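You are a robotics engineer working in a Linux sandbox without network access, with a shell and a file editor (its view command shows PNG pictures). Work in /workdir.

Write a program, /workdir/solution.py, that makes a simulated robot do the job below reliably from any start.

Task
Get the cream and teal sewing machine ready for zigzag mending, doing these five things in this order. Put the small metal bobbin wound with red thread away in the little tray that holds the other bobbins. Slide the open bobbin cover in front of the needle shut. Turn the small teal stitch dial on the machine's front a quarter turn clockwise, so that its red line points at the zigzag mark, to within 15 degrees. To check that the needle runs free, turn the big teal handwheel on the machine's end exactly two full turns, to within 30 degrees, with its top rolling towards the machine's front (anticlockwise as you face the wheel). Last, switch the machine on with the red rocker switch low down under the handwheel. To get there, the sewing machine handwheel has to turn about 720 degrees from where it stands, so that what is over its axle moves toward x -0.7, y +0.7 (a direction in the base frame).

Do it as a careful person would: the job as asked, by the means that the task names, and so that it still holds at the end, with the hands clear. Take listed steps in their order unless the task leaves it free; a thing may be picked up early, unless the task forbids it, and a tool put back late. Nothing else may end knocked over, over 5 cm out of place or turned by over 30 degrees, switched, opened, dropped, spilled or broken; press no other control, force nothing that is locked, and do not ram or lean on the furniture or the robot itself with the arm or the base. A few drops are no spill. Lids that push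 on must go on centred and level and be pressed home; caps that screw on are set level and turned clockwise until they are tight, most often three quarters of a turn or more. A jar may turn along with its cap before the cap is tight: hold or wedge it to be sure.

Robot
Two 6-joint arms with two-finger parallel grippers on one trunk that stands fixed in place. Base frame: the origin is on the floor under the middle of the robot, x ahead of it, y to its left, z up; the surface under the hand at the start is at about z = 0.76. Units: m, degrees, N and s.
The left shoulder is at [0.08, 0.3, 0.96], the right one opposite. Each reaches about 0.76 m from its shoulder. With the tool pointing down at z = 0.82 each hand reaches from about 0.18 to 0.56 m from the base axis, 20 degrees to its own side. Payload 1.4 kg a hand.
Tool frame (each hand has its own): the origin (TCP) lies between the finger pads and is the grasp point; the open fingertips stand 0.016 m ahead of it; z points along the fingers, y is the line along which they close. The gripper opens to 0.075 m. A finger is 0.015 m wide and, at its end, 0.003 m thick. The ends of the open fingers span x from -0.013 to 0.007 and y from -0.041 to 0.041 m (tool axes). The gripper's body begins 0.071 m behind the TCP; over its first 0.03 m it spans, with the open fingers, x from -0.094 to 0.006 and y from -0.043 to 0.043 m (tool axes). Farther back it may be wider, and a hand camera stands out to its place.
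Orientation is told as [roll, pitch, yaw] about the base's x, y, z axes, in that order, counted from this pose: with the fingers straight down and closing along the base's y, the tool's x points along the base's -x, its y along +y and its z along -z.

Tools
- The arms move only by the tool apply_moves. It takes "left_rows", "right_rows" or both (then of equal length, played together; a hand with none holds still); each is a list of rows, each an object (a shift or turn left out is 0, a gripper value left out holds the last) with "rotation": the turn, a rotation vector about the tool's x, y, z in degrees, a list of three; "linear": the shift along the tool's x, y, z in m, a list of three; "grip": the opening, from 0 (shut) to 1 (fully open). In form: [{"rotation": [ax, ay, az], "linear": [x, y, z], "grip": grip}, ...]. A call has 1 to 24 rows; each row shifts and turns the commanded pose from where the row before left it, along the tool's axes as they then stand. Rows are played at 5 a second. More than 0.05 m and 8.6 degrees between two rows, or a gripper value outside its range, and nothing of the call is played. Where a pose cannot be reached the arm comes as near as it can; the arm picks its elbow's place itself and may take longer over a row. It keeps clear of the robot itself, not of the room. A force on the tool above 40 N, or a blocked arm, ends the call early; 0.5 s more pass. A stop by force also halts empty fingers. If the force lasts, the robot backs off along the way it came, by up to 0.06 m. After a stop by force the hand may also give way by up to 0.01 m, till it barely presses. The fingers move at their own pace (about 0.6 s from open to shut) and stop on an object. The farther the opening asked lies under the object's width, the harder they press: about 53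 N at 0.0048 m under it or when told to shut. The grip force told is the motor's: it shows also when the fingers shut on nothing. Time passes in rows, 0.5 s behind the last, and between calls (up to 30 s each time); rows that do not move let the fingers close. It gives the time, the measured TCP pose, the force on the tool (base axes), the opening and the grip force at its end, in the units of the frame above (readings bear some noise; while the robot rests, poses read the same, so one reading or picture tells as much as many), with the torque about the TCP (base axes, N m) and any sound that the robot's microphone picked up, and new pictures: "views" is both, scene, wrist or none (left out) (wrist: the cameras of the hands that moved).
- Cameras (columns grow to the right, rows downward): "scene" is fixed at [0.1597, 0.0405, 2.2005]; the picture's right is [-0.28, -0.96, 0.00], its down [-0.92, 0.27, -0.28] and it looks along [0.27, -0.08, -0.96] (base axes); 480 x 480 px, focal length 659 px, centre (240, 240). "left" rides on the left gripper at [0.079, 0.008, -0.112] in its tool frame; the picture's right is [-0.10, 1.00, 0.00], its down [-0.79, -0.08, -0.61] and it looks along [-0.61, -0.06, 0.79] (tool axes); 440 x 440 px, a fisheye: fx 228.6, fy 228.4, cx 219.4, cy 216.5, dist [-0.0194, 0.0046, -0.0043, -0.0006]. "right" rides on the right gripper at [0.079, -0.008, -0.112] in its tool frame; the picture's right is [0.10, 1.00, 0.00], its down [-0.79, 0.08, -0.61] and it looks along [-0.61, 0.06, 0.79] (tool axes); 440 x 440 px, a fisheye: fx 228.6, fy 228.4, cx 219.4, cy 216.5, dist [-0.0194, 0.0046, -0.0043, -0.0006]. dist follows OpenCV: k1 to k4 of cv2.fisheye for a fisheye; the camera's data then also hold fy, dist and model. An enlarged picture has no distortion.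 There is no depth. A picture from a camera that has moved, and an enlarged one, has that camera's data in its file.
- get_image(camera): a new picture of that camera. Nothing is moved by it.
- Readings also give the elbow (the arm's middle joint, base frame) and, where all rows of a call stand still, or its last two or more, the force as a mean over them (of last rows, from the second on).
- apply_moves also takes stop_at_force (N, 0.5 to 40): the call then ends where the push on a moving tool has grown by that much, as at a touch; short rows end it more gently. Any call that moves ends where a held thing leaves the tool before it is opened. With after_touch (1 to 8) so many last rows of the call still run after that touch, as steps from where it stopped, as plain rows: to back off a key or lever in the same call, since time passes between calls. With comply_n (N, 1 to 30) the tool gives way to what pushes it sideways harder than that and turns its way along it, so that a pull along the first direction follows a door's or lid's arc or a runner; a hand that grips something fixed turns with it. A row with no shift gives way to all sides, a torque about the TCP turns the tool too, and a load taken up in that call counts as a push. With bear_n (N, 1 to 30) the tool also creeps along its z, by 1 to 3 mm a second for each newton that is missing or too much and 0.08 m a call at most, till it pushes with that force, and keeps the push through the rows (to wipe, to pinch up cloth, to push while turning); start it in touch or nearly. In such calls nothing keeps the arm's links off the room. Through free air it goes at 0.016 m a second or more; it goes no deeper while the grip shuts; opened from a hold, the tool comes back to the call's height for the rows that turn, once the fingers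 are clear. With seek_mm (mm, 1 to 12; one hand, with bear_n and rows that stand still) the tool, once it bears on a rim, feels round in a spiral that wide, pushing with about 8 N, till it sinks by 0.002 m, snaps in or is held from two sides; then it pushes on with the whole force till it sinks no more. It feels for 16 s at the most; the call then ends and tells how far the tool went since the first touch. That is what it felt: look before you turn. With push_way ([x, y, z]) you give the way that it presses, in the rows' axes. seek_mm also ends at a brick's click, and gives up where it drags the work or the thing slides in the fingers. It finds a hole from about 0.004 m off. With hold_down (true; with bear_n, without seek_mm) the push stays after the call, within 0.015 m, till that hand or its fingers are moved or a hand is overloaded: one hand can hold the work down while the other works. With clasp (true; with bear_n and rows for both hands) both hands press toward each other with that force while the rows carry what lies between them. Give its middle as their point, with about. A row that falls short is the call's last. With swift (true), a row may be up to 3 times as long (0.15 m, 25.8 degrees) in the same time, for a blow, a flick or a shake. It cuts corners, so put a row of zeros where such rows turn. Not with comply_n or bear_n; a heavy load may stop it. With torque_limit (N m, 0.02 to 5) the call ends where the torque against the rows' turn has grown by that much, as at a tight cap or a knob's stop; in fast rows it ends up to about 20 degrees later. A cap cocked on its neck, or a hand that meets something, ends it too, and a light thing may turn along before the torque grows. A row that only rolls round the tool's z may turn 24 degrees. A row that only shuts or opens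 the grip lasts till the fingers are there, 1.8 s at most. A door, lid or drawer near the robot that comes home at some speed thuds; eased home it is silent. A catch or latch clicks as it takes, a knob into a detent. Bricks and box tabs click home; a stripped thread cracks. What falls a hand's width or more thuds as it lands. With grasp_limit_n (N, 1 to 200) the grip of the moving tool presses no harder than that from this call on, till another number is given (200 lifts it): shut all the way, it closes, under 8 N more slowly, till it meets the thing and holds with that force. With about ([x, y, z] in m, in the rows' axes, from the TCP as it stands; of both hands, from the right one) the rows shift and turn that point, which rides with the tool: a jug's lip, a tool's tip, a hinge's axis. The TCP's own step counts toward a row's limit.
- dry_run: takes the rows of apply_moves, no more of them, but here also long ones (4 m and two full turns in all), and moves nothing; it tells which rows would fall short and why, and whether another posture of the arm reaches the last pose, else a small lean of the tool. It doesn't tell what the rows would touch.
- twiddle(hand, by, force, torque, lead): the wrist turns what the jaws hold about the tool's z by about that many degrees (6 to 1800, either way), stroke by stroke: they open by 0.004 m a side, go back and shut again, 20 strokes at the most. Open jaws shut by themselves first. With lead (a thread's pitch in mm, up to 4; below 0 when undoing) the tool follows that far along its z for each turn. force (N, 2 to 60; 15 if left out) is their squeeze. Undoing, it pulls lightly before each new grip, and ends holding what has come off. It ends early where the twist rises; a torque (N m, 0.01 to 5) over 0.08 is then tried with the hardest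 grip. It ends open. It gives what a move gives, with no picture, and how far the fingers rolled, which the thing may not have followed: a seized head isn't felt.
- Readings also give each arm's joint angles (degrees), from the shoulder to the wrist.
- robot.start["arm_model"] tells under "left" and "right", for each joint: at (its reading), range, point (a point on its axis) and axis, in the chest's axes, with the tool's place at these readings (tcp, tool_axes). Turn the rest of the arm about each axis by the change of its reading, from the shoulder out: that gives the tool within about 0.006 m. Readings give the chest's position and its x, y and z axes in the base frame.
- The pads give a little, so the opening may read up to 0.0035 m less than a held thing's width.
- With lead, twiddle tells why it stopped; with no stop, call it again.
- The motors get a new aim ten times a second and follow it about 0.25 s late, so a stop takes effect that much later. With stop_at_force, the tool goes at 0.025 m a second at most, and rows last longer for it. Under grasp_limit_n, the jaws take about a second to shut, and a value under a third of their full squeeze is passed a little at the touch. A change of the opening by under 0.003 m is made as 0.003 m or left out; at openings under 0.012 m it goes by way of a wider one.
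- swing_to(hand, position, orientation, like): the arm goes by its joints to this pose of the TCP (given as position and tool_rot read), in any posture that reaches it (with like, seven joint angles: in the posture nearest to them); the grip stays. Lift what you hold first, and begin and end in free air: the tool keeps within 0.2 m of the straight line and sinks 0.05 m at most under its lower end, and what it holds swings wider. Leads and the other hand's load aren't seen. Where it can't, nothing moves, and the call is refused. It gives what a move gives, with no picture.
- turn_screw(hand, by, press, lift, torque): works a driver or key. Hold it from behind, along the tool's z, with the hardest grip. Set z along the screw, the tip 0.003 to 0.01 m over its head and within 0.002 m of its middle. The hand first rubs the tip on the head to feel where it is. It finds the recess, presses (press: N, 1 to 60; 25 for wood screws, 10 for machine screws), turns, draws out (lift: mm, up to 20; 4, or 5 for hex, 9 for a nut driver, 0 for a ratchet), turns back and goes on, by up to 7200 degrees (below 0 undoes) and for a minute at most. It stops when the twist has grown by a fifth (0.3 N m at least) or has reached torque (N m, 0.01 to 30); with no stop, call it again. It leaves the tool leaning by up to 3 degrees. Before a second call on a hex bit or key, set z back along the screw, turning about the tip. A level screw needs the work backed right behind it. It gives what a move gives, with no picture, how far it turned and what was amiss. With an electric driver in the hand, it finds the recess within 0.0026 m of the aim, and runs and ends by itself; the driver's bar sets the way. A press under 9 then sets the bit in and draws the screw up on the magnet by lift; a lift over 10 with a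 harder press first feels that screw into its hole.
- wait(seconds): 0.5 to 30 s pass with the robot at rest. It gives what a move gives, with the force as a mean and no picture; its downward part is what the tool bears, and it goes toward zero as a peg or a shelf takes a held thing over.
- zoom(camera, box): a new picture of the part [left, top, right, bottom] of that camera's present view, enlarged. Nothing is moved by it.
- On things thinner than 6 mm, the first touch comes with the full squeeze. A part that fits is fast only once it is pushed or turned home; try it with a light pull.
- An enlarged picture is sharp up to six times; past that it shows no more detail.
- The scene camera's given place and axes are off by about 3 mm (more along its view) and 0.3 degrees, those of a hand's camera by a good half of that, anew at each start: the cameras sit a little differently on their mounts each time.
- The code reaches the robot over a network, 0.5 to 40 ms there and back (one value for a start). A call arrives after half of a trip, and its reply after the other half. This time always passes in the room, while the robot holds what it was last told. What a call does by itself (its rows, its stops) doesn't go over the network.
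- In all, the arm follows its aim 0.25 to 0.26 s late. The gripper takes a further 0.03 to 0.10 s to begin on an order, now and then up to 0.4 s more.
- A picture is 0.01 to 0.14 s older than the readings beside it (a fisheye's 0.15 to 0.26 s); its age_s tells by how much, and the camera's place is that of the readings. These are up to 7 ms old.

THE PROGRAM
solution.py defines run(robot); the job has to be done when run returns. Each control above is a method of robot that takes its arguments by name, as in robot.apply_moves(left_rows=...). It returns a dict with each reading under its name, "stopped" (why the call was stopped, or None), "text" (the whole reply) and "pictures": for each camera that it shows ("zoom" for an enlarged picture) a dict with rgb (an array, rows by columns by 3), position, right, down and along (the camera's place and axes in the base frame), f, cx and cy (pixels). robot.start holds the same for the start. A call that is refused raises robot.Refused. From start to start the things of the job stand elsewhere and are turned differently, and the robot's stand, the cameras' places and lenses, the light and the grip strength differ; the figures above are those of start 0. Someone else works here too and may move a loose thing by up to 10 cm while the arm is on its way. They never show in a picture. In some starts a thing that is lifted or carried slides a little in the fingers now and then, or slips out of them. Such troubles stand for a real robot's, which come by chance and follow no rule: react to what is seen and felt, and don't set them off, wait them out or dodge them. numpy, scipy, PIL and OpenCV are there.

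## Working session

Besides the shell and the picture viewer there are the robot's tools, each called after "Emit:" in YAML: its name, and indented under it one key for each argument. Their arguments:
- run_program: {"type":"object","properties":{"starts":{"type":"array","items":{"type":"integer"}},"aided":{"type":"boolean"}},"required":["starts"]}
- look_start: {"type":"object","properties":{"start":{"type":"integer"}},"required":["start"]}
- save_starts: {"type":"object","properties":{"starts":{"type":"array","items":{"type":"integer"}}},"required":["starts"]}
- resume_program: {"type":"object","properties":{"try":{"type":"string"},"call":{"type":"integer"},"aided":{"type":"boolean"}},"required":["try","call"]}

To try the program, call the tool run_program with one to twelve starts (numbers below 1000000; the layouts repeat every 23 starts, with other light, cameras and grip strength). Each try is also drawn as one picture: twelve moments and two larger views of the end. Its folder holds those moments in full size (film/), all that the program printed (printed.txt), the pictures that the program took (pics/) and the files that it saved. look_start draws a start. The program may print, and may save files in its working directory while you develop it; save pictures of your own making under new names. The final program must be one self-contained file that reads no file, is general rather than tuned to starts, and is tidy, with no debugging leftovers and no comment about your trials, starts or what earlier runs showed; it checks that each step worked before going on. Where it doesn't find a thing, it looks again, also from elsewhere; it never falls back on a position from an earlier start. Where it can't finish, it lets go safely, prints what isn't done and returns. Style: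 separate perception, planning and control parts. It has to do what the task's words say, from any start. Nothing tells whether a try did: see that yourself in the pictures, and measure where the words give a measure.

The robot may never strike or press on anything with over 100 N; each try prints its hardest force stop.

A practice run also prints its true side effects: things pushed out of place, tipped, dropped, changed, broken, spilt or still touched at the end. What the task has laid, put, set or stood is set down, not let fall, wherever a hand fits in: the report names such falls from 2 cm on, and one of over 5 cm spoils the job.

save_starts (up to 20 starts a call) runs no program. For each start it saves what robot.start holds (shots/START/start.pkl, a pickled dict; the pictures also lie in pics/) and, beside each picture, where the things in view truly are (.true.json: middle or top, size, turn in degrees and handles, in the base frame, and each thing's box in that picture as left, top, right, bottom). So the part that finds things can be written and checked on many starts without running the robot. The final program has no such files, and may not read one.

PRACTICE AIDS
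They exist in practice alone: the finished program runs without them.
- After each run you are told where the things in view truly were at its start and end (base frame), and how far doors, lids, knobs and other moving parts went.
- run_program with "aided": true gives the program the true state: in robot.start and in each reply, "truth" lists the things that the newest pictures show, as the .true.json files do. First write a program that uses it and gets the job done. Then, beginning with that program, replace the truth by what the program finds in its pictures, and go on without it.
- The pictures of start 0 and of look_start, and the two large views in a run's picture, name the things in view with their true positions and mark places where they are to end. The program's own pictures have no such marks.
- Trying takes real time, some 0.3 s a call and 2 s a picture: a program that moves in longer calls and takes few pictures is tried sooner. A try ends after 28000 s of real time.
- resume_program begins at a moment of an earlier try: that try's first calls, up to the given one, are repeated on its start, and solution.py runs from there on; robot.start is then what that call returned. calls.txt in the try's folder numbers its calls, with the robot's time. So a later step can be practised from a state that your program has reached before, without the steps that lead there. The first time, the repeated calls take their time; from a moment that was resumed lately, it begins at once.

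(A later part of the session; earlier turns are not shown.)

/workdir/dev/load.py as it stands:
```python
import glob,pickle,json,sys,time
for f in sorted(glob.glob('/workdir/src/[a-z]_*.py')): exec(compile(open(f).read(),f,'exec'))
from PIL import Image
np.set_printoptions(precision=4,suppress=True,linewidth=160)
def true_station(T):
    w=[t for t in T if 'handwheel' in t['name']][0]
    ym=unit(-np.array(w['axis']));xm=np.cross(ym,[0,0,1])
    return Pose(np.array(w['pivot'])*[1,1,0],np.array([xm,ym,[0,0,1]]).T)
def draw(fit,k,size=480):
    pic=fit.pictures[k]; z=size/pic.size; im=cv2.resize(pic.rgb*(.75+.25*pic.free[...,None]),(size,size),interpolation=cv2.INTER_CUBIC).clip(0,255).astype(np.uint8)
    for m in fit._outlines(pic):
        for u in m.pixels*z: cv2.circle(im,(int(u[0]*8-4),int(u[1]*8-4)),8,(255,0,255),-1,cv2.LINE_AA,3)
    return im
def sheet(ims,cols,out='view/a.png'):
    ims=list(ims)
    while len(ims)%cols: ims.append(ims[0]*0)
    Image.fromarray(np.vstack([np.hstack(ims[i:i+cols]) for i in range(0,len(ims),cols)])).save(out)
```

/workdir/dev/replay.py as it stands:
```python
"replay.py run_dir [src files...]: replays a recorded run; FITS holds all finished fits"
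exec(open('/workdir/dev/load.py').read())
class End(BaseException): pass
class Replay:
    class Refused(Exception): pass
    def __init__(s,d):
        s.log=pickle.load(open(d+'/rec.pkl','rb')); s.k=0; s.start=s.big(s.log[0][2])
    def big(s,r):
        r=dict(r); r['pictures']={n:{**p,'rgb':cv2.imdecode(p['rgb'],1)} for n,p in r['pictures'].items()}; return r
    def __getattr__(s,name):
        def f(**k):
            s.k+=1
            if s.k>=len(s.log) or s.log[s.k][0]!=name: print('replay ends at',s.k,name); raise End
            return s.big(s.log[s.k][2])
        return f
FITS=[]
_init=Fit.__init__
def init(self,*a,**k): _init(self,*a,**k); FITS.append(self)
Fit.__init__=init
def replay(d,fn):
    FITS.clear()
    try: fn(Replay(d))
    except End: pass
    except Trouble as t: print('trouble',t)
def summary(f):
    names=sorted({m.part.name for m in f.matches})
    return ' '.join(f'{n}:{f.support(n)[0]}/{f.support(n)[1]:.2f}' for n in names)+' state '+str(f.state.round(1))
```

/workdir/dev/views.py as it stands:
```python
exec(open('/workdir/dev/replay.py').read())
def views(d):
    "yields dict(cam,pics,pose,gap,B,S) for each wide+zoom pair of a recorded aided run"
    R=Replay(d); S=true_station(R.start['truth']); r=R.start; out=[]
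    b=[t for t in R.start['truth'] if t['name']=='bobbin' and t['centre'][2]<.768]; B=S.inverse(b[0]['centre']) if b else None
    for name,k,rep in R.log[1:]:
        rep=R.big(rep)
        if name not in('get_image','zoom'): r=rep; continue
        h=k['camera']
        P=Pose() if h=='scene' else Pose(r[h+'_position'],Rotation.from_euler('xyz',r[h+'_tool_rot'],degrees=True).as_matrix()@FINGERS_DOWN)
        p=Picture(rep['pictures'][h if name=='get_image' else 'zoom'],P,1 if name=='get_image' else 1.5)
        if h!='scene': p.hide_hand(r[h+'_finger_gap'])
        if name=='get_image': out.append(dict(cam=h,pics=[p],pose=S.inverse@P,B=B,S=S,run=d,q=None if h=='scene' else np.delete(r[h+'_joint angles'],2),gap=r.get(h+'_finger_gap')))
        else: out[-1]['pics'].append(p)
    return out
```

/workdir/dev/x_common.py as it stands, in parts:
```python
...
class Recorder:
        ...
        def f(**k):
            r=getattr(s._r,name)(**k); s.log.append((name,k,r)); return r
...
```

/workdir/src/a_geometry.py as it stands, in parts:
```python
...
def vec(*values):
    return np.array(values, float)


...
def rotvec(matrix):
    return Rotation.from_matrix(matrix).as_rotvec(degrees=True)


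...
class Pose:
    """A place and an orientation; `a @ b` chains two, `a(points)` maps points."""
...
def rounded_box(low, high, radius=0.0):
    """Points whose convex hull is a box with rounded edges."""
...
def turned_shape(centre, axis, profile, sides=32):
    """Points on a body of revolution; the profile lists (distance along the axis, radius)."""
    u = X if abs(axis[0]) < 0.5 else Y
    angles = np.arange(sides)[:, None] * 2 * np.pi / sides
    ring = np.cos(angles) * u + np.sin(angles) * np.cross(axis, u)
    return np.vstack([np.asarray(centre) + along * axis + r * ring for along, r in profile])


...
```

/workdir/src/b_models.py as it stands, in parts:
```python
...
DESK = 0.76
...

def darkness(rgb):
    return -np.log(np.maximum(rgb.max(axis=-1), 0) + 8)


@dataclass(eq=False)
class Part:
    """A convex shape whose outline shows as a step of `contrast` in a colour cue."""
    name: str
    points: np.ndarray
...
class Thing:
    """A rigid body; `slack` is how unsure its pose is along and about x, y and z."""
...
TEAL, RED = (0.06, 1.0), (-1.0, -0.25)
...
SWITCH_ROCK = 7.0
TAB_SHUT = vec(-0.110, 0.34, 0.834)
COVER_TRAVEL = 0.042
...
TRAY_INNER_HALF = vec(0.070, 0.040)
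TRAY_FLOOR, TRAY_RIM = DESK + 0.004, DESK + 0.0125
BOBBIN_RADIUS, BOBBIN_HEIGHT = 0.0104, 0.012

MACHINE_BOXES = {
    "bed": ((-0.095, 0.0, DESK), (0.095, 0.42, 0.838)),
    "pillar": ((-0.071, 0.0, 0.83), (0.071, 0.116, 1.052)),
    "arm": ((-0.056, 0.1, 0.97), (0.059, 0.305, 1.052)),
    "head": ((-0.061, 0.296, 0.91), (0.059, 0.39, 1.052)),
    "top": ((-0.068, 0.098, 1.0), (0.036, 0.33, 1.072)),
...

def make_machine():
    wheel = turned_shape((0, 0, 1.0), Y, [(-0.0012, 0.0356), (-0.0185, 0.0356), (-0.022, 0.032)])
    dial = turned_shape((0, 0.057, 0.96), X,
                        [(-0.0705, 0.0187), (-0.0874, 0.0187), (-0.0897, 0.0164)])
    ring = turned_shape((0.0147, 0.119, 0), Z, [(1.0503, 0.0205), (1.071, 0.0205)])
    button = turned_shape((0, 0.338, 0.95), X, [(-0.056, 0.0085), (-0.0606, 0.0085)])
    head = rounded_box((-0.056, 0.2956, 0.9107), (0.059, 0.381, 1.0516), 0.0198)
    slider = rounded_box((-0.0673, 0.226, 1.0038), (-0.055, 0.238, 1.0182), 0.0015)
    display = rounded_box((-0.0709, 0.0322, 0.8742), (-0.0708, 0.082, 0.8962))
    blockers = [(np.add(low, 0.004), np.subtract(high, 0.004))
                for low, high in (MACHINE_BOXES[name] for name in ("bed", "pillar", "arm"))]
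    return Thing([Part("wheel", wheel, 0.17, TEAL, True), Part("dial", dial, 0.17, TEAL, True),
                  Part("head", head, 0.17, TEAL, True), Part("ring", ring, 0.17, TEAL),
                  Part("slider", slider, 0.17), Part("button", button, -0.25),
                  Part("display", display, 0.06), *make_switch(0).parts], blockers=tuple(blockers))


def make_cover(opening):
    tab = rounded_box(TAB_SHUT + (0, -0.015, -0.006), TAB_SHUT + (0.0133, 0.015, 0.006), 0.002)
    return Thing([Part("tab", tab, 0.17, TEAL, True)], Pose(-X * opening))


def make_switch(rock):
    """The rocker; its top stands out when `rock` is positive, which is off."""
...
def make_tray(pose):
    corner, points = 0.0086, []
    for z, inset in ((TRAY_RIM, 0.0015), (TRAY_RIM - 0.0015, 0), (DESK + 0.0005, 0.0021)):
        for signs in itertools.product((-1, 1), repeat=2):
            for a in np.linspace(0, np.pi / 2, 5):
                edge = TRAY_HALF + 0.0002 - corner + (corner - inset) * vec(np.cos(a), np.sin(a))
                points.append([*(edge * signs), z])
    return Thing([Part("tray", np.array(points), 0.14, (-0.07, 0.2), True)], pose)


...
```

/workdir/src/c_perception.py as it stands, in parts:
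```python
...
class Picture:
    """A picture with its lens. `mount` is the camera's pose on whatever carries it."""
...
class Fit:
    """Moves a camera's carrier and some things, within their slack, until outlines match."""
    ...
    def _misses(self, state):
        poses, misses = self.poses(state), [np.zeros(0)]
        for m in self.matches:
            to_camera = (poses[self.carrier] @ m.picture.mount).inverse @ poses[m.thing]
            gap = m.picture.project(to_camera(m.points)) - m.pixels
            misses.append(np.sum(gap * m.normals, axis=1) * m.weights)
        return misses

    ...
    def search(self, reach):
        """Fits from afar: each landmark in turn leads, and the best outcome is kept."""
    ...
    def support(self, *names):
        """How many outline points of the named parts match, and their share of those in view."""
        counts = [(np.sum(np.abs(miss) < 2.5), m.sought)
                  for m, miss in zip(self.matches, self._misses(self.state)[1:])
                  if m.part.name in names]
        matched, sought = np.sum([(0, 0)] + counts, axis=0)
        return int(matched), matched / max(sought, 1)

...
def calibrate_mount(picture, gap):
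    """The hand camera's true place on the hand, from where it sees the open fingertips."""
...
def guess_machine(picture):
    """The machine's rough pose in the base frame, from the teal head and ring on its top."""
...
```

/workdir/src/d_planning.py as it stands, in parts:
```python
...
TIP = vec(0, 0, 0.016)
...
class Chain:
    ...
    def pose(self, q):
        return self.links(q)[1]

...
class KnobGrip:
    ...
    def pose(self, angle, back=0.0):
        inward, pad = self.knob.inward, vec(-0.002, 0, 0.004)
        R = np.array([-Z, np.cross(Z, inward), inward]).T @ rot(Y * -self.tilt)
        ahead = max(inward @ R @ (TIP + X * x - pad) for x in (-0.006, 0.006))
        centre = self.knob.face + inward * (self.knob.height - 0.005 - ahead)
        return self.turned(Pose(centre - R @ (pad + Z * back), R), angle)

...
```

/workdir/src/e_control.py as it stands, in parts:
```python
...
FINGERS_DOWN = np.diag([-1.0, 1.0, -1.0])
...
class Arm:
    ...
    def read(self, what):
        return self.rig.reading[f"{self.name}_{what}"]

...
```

View /workdir/view/a.png

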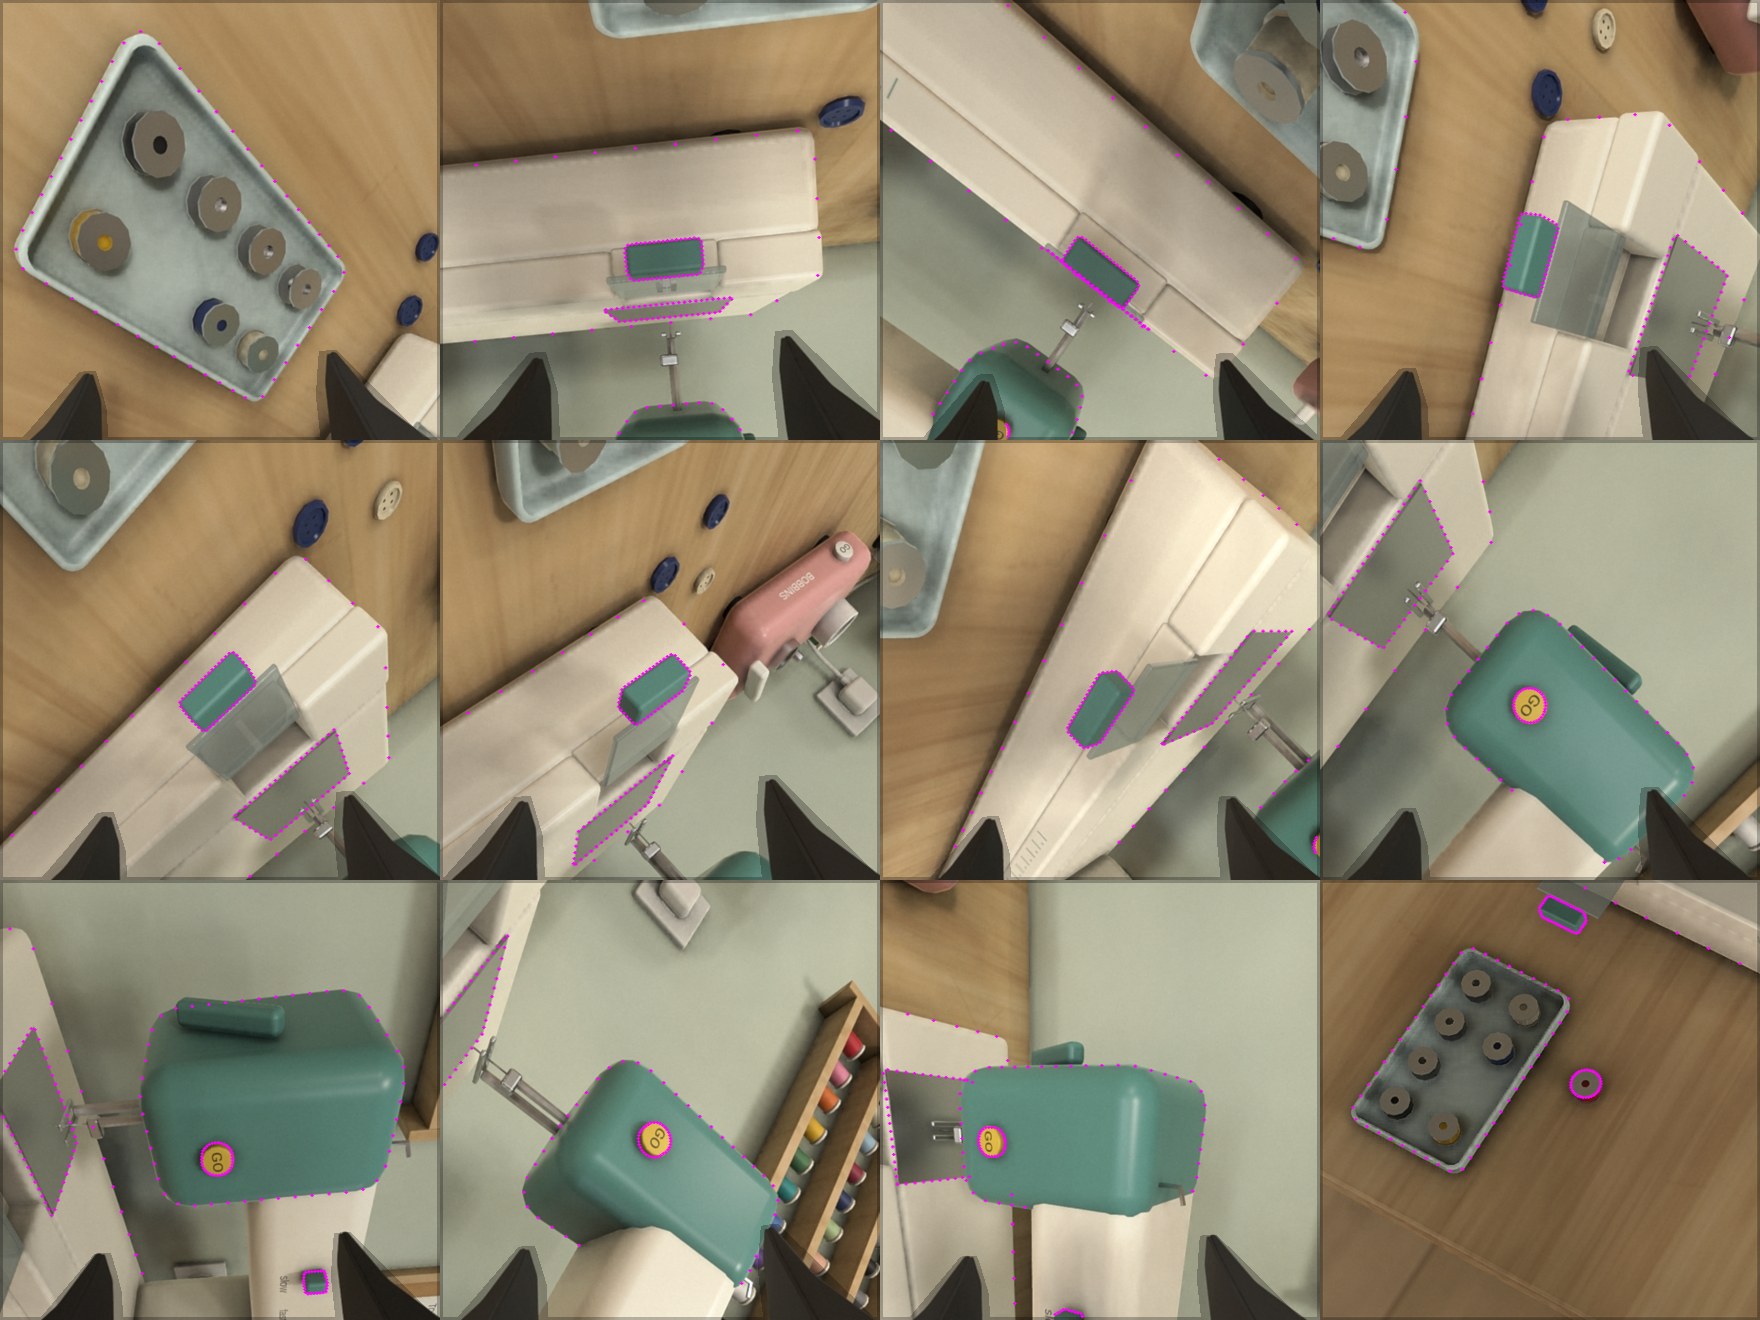

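```bash
cd /workdir; python - <<'E'
s=open('src/b_models.py').read()
s=s.replace('''def darkness(rgb):
    return -np.log(np.maximum(rgb.max(axis=-1), 0) + 8)
''','''def darkness(rgb):
    return -np.log(np.maximum(rgb.max(axis=-1), 0) + 8)


def blueness(rgb):
    """Blue against red: cream is a little below 0, wood well below."""
    return (rgb[..., 2] - rgb[..., 0]) / (rgb[..., 2] + rgb[..., 0] + 10)
''')
a=s.index('def make_machine'); b=s.index('def make_cover')
s=s[:a]+'''def make_machine():
    wheel = turned_shape((0, 0, 1.0), Y, [(-0.0012, 0.0356), (-0.0185, 0.0356), (-0.022, 0.032)])
    dial = turned_shape((0, 0.057, 0.96), X,
                        [(-0.0705, 0.0187), (-0.0874, 0.0187), (-0.0897, 0.0164)])
    ring = turned_shape((0.014, 0.1193, 0), Z, [(1.0503, 0.0202), (1.0705, 0.0202)])
    button = turned_shape((0, 0.338, 0.95), X, [(-0.056, 0.0085), (-0.0615, 0.0085)])
    head = rounded_box((-0.0563, 0.2956, 0.9106), (0.059, 0.3815, 1.0519), 0.0199)
    slider = rounded_box((-0.0677, 0.2263, 1.0036), (-0.055, 0.2377, 1.0184), 0.0015)
    display = rounded_box((-0.0709, 0.0322, 0.8742), (-0.0708, 0.082, 0.8962))
    plate = rounded_box((-0.047, 0.2997, 0.8393), (0.042, 0.3803, 0.8394))
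    bed = rounded_box((-0.0957, 0.0, 0.7667), (0.094, 0.42, 0.8405), 0.0072)
    parts = [Part("wheel", wheel, 0.17, TEAL, True), Part("dial", dial, 0.17, TEAL, True),
             Part("head", head, 0.17, TEAL, True), Part("ring", ring, 0.17, TEAL),
             Part("slider", slider, 0.17), Part("button", button, -0.25),
             Part("display", display, 0.06), Part("plate", plate, 0.2, cue=darkness),
             Part("bed", bed, 0.15, (-0.2, 0.1), cue=blueness), *make_switch(0).parts]
    insets = {"bed": 0.008, "pillar": 0.004, "arm": 0.004, "head": 0.018}
    return Thing(parts, blockers=tuple((np.add(MACHINE_BOXES[name][0], inset),
                                        np.subtract(MACHINE_BOXES[name][1], inset))
                                       for name, inset in insets.items()))


'''+s[b:]
s=s.replace("TAB_SHUT = vec(-0.110, 0.34, 0.834)","TAB_SHUT = vec(-0.1105, 0.34, 0.834)").replace("(0.0133, 0.015, 0.006)","(0.013, 0.015, 0.006)")
s=s.replace("TRAY_FLOOR, TRAY_RIM = DESK + 0.004, DESK + 0.0125","TRAY_FLOOR, TRAY_RIM = DESK + 0.004, DESK + 0.012")
s=s.replace("BOBBIN_RADIUS, BOBBIN_HEIGHT = 0.0104, 0.012","BOBBIN_RADIUS, BOBBIN_HEIGHT = 0.0106, 0.0115")
s=s.replace("corner, points = 0.0086, []","corner, points = 0.0081, []").replace("((TRAY_RIM, 0.0015), (TRAY_RIM - 0.0015, 0), (DESK + 0.0005, 0.0021))","((TRAY_RIM, 0.0019), (TRAY_RIM - 0.0019, 0), (DESK + 0.0005, 0.0016))")
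s=s.replace('"bed": ((-0.095, 0.0, DESK), (0.095, 0.42, 0.838))','"bed": ((-0.096, 0.0, DESK), (0.095, 0.42, 0.84))')
open('src/b_models.py','w').write(s)
E
cat dev/t_scene.py; ls shots; python - <<'E'
import pickle
d=pickle.load(open('/workdir/shots/0/start.pkl','rb')); print(d.keys())
import json,glob
for t in json.load(open(glob.glob('/workdir/shots/0/pics/*scene*.true.json')[0])) if True else []: print(t)
E
```

```text
exec(open('/workdir/dev/load.py').read())
for s in range(23):
    st=pickle.load(open(f'shots/{s}/start.pkl','rb')); T=true_station(json.load(open(f'shots/{s}/pics/000_scene.true.json'))['things'])
    pic=Picture(st['pictures']['scene']); t=time.time(); g=guess_machine(pic); m=locate_machine([pic],g); t1=time.time()
    tr=locate_tray([pic],m.inverse) if m else None
    print(s,((g.p-T.p)*1000).round(),round(g.yaw-T.yaw),m and (((m.p-T.p)*1000).round(1),round(m.yaw-T.yaw,2)),tr and (((tr.p-[-.25,.37,0])*1000).round(1),round(tr.yaw,1)),round(t1-t,1),round(time.time()-t1,1))
for d in sorted(glob.glob('runs/006_*')):
    D=pickle.load(open(d+'/log.pkl','rb')); P=[Picture(c) for c in D['log'][0]['pics']]
    m=locate_machine(P[:2],guess_machine(P[0])); tr=locate_tray([P[0],P[6]],m.inverse); print(m.p-D['o'],m.yaw,tr.p,tr.yaw)
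    print((bobbins_in_tray(P[6],m.inverse,tr)*1000).round(1).tolist())
    print(D['B'],list(red_spots(P[1],m.inverse,.768)))
0
1
10
11
12
13
14
15
16
17
18
19
2
20
21
22
3
4
5
6
7
8
9
dict_keys(['stopped', 'text', 'clock', 'left_position', 'left_tool_rot', 'left_wrist_force', 'left_wrist_torque', 'left_finger_gap', 'left_finger_force', 'left_joint angles', 'left_elbow', 'right_position', 'right_tool_rot', 'right_wrist_force', 'right_wrist_torque', 'right_finger_gap', 'right_finger_force', 'right_joint angles', 'right_elbow', 'chest position', 'chest axes', 'pictures', 'arm_model'])
time_s
things
```

```bash
cd /workdir; cat > dev/t_scene.py <<'E'
exec(open('/workdir/dev/load.py').read())
for s in range(23):
    st=pickle.load(open(f'shots/{s}/start.pkl','rb')); T=true_station(json.load(open(f'shots/{s}/pics/000_scene.true.json'))['things'])
    pic=Picture(st['pictures']['scene']); t=time.time(); g=guess_machine(pic)
    machine = replace(make_machine(), pose=g, slack=(0.02, 0.02, 0, 0, 0, 4))
    fit = Fit([pic], Thing([], slack=(0, 0, 0.004, 0, 0, 0)), [machine]).search(10); m=fit.pose(machine)
    print(s,((g.p-T.p)*1000).round(),round(g.yaw-T.yaw),((m.p-T.p)*1000).round(1),round(m.yaw-T.yaw,2),round(time.time()-t,1),' '.join(f'{n}:{fit.support(n)[0]}/{fit.support(n)[1]:.2f}' for n in('head','ring','wheel','dial','slider','bed')))
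E
python dev/t_scene.py
cat > dev/t_cal.py <<'E'
exec(open('/workdir/dev/views.py').read())
for d in('013_start1','013_start4','013_start2'):
    out=[]
    for v in views('runs/'+d)[1:]:
        p=v['pics'][0]; p.free[3:-3,3:-3]=1
        m,sh=calibrate_mount(p,v['gap']); e=m@p.mount.inverse
        out.append(np.r_[(e(TIP)-TIP)*1e3,rotvec(e.R),sh])
    out=np.array(out); print(d,out.mean(0).round(2),out.std(0).round(2))
for h in('left','right'):
  out=[]
  for s in range(23):
    st=pickle.load(open(f'shots/{s}/start.pkl','rb')); P=Pose(st[h+'_position'],Rotation.from_euler('xyz',st[h+'_tool_rot'],degrees=True).as_matrix()@FINGERS_DOWN)
    p=Picture(st['pictures'][h],P); m,sh=calibrate_mount(p,st[h+'_finger_gap']); e=m@p.mount.inverse
    out.append(np.r_[(e(TIP)-TIP)*1e3,rotvec(e.R),sh])
  out=np.array(out); print(h,out.mean(0).round(2),out.std(0).round(2),out[[1,4,2],:3].round(2).tolist(),out[:,-1].min())
E
python dev/t_cal.py
```

```text
0 [  8. -13.   0.] 6 [ 0.8 -3.4  0. ] 0.19 0.7 head:29/0.88 ring:19/0.79 wheel:28/0.90 dial:16/0.84 slider:8/0.89 bed:23/0.79
1 [ 4. -2.  0.] 0 [ 3.1 -1.2  0. ] -0.06 0.7 head:18/0.64 ring:32/0.94 wheel:48/1.00 dial:23/0.92 slider:9/0.75 bed:26/0.81
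2 [15. -5.  0.] 6 [ 1.1 -4.3  0. ] -0.16 0.6 head:29/0.85 ring:20/0.71 wheel:34/0.94 dial:23/1.00 slider:10/1.00 bed:24/0.80
3 [-6. -3.  0.] 0 [-5.  -4.5  0. ] -0.14 0.6 head:24/0.75 ring:19/0.73 wheel:26/0.74 dial:10/0.83 slider:9/1.00 bed:33/0.75
4 [ 14. -19.   0.] 6 [-4.4 -3.4  0. ] -0.04 0.6 head:28/0.88 ring:21/0.75 wheel:25/0.68 dial:21/0.95 slider:7/0.70 bed:25/0.86
5 [ 13. -11.   0.] 3 [ 3.3 -5.1  0. ] -0.31 0.7 head:22/0.71 ring:21/0.84 wheel:21/0.62 dial:18/0.95 slider:6/0.67 bed:31/0.84
6 [  1. -17.   0.] 3 [  1.3 -10.2   0. ] -0.26 0.7 head:26/0.81 ring:25/0.93 wheel:21/0.58 dial:19/0.90 slider:8/0.80 bed:23/0.79
7 [18.  8.  0.] 3 [5.5 5.6 0. ] 0.05 0.6 head:30/0.88 ring:18/0.75 wheel:20/0.83 dial:17/0.89 slider:7/0.78 bed:17/0.65
8 [ 2. -2.  0.] 0 [ 3.3 -0.2  0. ] -0.3 0.7 head:27/0.87 ring:23/0.79 wheel:37/0.95 dial:21/0.95 slider:8/0.80 bed:23/0.82
9 [14.  6.  0.] 3 [2.4 2.7 0. ] -0.36 0.6 head:32/0.97 ring:19/0.68 wheel:35/0.97 dial:20/0.95 slider:6/0.60 bed:22/0.79
10 [10.  4.  0.] 3 [-1.9  2.7  0. ] -0.4 0.7 head:30/0.94 ring:23/0.85 wheel:28/0.80 dial:19/0.95 slider:7/0.70 bed:21/0.75
11 [ 13. -11.   0.] 3 [ 2.5 -2.   0. ] -0.14 0.6 head:23/0.74 ring:16/0.62 wheel:29/0.83 dial:9/0.75 slider:8/0.89 bed:34/0.77
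12 [14.  6.  0.] 3 [2.3 2.4 0. ] -0.27 0.7 head:25/0.78 ring:20/0.74 wheel:25/0.71 dial:17/0.85 slider:9/0.90 bed:21/0.75
13 [10.  2.  0.] 3 [-2.5  0.2  0. ] -0.09 0.7 head:30/0.91 ring:20/0.77 wheel:33/1.00 dial:17/0.89 slider:7/0.78 bed:22/0.79
14 [12. -4.  0.] 3 [0.7 0.7 0. ] -0.28 0.7 head:10/0.77 ring:25/0.74 wheel:34/0.74 dial:11/0.92 slider:8/1.00 bed:27/0.79
15 [  9. -11.   0.] 6 [-3.6  5.7  0. ] 0.24 0.7 head:30/0.91 ring:25/0.93 wheel:28/0.82 dial:19/0.90 slider:6/0.60 bed:23/0.82
16 [10. -2.  0.] 3 [ 3.3 -5.2  0. ] 0.42 0.7 head:29/0.88 ring:23/0.82 wheel:32/0.91 dial:18/0.86 slider:7/0.70 bed:22/0.79
17 [  1. -11.   0.] 3 [-1. -8.  0.] -0.13 0.8 head:29/0.91 ring:19/0.79 wheel:30/0.91 dial:18/0.95 slider:7/0.78 bed:23/0.79
18 [8. 0. 0.] 3 [-1.3  3.7  0. ] 0.01 0.8 head:24/0.77 ring:29/0.85 wheel:42/0.91 dial:25/1.00 slider:8/0.67 bed:25/0.89
19 [13. -5.  0.] 3 [2.7 1.  0. ] -0.17 0.8 head:25/0.78 ring:21/0.75 wheel:20/0.54 dial:20/0.95 slider:6/0.60 bed:21/0.72
20 [-2. -8.  0.] 0 [-4.8 -5.5  0. ] -0.03 0.8 head:21/0.68 ring:19/0.76 wheel:35/1.00 dial:18/0.95 slider:5/0.56 bed:24/0.83
21 [2. 6. 0.] 0 [-0.6 -1.1  0. ] -0.14 0.7 head:19/0.66 ring:29/0.85 wheel:47/0.98 dial:21/0.81 slider:7/0.58 bed:25/0.78
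22 [10.  2.  0.] 3 [-1.9  1.2  0. ] -0.21 0.7 head:27/0.87 ring:26/0.76 wheel:44/0.96 dial:24/0.96 slider:6/0.50 bed:25/0.89
013_start1 [-0.    0.6   0.19 -0.03 -0.01  0.01  0.  ] [0.33 0.55 0.43 0.03 0.01 0.02 0.  ]
013_start4 [-2.45 -0.37  1.84  0.01 -0.02 -0.    0.  ] [0.72 0.39 0.33 0.01 0.02 0.02 0.  ]
013_start2 [-1.04 -0.83  1.94 -0.03 -0.    0.05  0.  ] [0.48 0.42 0.33 0.03 0.01 0.03 0.  ]
left [-0.16 -0.02  0.79 -0.01  0.    0.01  0.  ] [1.76 1.53 1.33 0.05 0.03 0.05 0.  ] [[-0.32, 0.65, -0.35], [-1.22, 0.45, 2.54], [-1.57, -0.52, 1.32]] 0.0
right [-0.13  0.17 -0.29  0.01 -0.01 -0.01  0.04] [1.5  0.92 1.33 0.04 0.02 0.03 0.02] [[1.49, 0.02, 0.37], [0.72, 1.12, -2.18], [0.39, -0.76, -2.17]] 0.0
```

```bash
cd /workdir; cat > dev/t_cal2.py <<'E'
exec(open('/workdir/dev/views.py').read())
ims=[]
for d,k in(('013_start1',1),('013_start4',1),('013_start4',7),('013_start2',13)):
    v=views('runs/'+d)[k]; p=v['pics'][1]; p.free[3:-3,3:-3]=1
    m,sh=calibrate_mount(p,v['gap']); f=FITS[-1]; e=m@p.mount.inverse; print((e(TIP)-TIP)*1e3,sh,[(len(x.pixels),x.sought) for x in f.matches],np.concatenate(f._misses(f.state)).round(1))
    p.mount=Pose(); im=draw(f,0,1320); ims.append(im[1000:,100:1300])
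sheet(ims,1)
E
python dev/t_cal2.py; cat dev/ba_finger.py
```

```text
[-0.0656  1.4459 -0.5084] 0.0 [(16, 16), (18, 18)] [-80.  -76.9 -73.9 -70.8 -67.7 -64.4  44.5 109.5 123.2 128.5 133.8 117.  120.5 124.1 127.7 131.4 172.  175.2 178.2 181.5 187.  -19.8 -16.4 -13.   -9.7  -6.
  -2.5  95.1 100.3 105.4 110.7 115.9 121.4 126.7]
[-3.0097 -0.7385  1.925 ] 0.0 [(16, 16), (17, 18)] [-81.1 -78.1 -75.2 -72.1 -69.  -65.8  35.3 100.  117.  122.2 127.4 112.5 115.9 119.5 123.1 126.8 178.5 181.3 184.1 187.5 176.5 -29.  -25.5 -22.1 -18.  -15.3
 -11.7 102.7 108.3 117.2 123.2 128.5 134.2]
[-1.4916 -0.3963  1.4935] 0.0 [(18, 18), (20, 20)] [-80.4 -77.4 -74.4 -71.3 -68.2 -64.9  37.5 102.2 118.2 123.3 128.7 113.  116.4 120.2 123.9 127.5 131.3 135.1 179.6 182.5 185.5 188.5 180.8 -26.5 -23.  -19.6
 -16.1 -12.6  -9.1  92.   97.1 102.2 107.5 112.8 118.  123.4 128.7 134.1]
[ 0.0839 -1.1198  2.3615] 0.0 [(17, 17), (19, 19)] [-73.4 -70.3 -67.3 -64.2 -61.1 -57.9  47.1 108.  117.  122.2 127.5 110.  113.4 117.1 120.8 124.4 128.  183.3 186.2 189.3 192.3 191.1 -20.7 -17.4 -14.  -10.6
  -7.3  -4.   97.4 102.6 107.6 113.  118.1 123.5 128.9 134.4]
exec(open('/workdir/dev/track0.py').read())
import glob
from PIL import Image
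F0=dict(xa=.005,xb=-.007,ti=0.,to=.003,xa2=.006,xb2=-.035,ti2=0.,to2=.008,ch=.001); F=dict(F0)
def finger(F,s,gap):
    pts=[(F['xa']-F['ch'],F['ti'],.016),(F['xa']-F['ch'],F['to'],.016),(F['xa'],F['ti'],.016-F['ch']),(F['xa'],F['to'],.016-F['ch']),(F['xb'],F['ti'],.016),(F['xb'],F['to'],.016)]
    pts+=[(x,y,-.014) for x in(F['xa2'],F['xb2']) for y in(F['ti2'],F['to2'])]
    return np.array([(x,s*(gap/2+y),z) for x,y,z in pts])
def dark(c): return -np.log(c.max(-1)+8)
obs=[]
for s in range(23):
    st=pickle.load(open(f'shots/{s}/start.pkl','rb'))
    for h in('left','right'):
        p=Picture(st['pictures'][h]); obs.append(dict(p=p,m=read_pose(st,h).inverse@p.pose,x=np.zeros(6),gap=st[h+'_finger_gap'],h=h))
sig=np.array([.0012]*3+[.2]*3)
def meas(o,reach):
    o['M']=[]
    for s in(-1,1):
        P=finger(F,s,o['gap']); T=o['m'].nudged(o['x'])
        (i,j,f),Q,u,n=outline(T.inverse(P),o['p'],1.5,200); Pt=T(Q); v=(Pt[:,2]>-.004)&(Pt[:,0]>-.02)
        off,sc=edges(o['p'],u,n,reach,.5,dark); v&=sc>.6
        o['M'].append((s,i[v],j[v],f[v],(u+n*off[:,None])[v],n[v]))
def res(o,F,x):
    T=o['m'].nudged(x).inverse
    return np.concatenate([((o['p'].project(T(P[i]*(1-f)+P[j]*f))-u)*n).sum(1)/.4 for s,i,j,f,u,n in o['M'] for P in [finger(F,s,o['gap'])]])
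def jac(o):
    r=res(o,F,o['x']); return r,np.array([(res(o,F,o['x']+np.eye(6)[k]*sig*1e-3)-r)/1e-3 for k in range(6)]).T,1/(1+(r/2)**2)
keys=list(F)
for it in range(10):
    H=np.eye(len(keys))/.002**2; g=np.array([(F[k]-F0[k])/.002**2 for k in keys])
    for o in obs:
        meas(o,7 if it<2 else 3)
        for k in range(3):
            r,J,w=jac(o); o['x']=o['x']-np.linalg.solve(J.T@(J*w[:,None])+np.eye(6),J.T@(w*r)+o['x']/sig)*sig
        r,J,w=jac(o); JP=np.array([(res(o,{**F,k:F[k]+1e-5},o['x'])-r)/1e-5 for k in keys]).T
        A=np.linalg.inv(J.T@(J*w[:,None])+np.eye(6)); Bm=JP.T@(J*w[:,None])
        H+=JP.T@(JP*w[:,None])-Bm@A@Bm.T; g+=JP.T@(w*r)-Bm@A@(J.T@(w*r)+o['x']/sig)
    d=-np.linalg.solve(H,g)
    for k,v in zip(keys,d): F[k]+=v
print({k:round(float(v),4) for k,v in F.items()})
for h in('left','right'):
    x=np.array([o['x'] for o in obs if o['h']==h]); print(h,x.mean(0),x.std(0)); print(' given',np.std([o['m'].p for o in obs if o['h']==h],0),'fitted',np.std([o['m'].nudged(o['x']).p for o in obs if o['h']==h],0))
print([(len(r),float(np.median(np.abs(r)).round(2))) for o in obs for r in [res(o,F,o['x'])]])
ims=[]
for o in obs[:8]:
    im=cv2.resize(o['p'].rgb[165:235,140:300],None,fx=5,fy=5,interpolation=cv2.INTER_CUBIC).clip(0,255).astype(np.uint8)
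    for s,i,j,f,u,n in o['M']:
        P=finger(F,s,o['gap'])
        for q in (o['p'].project(o['m'].nudged(o['x']).inverse(P[i]*(1-f)+P[j]*f))-[140,165])*5: cv2.circle(im,(int(q[0]),int(q[1])),1,(255,0,255),-1)
    ims.append(im)
Image.fromarray(np.vstack([np.hstack(ims[i:i+2]) for i in range(0,6,2)])).save('view/a.png')
```

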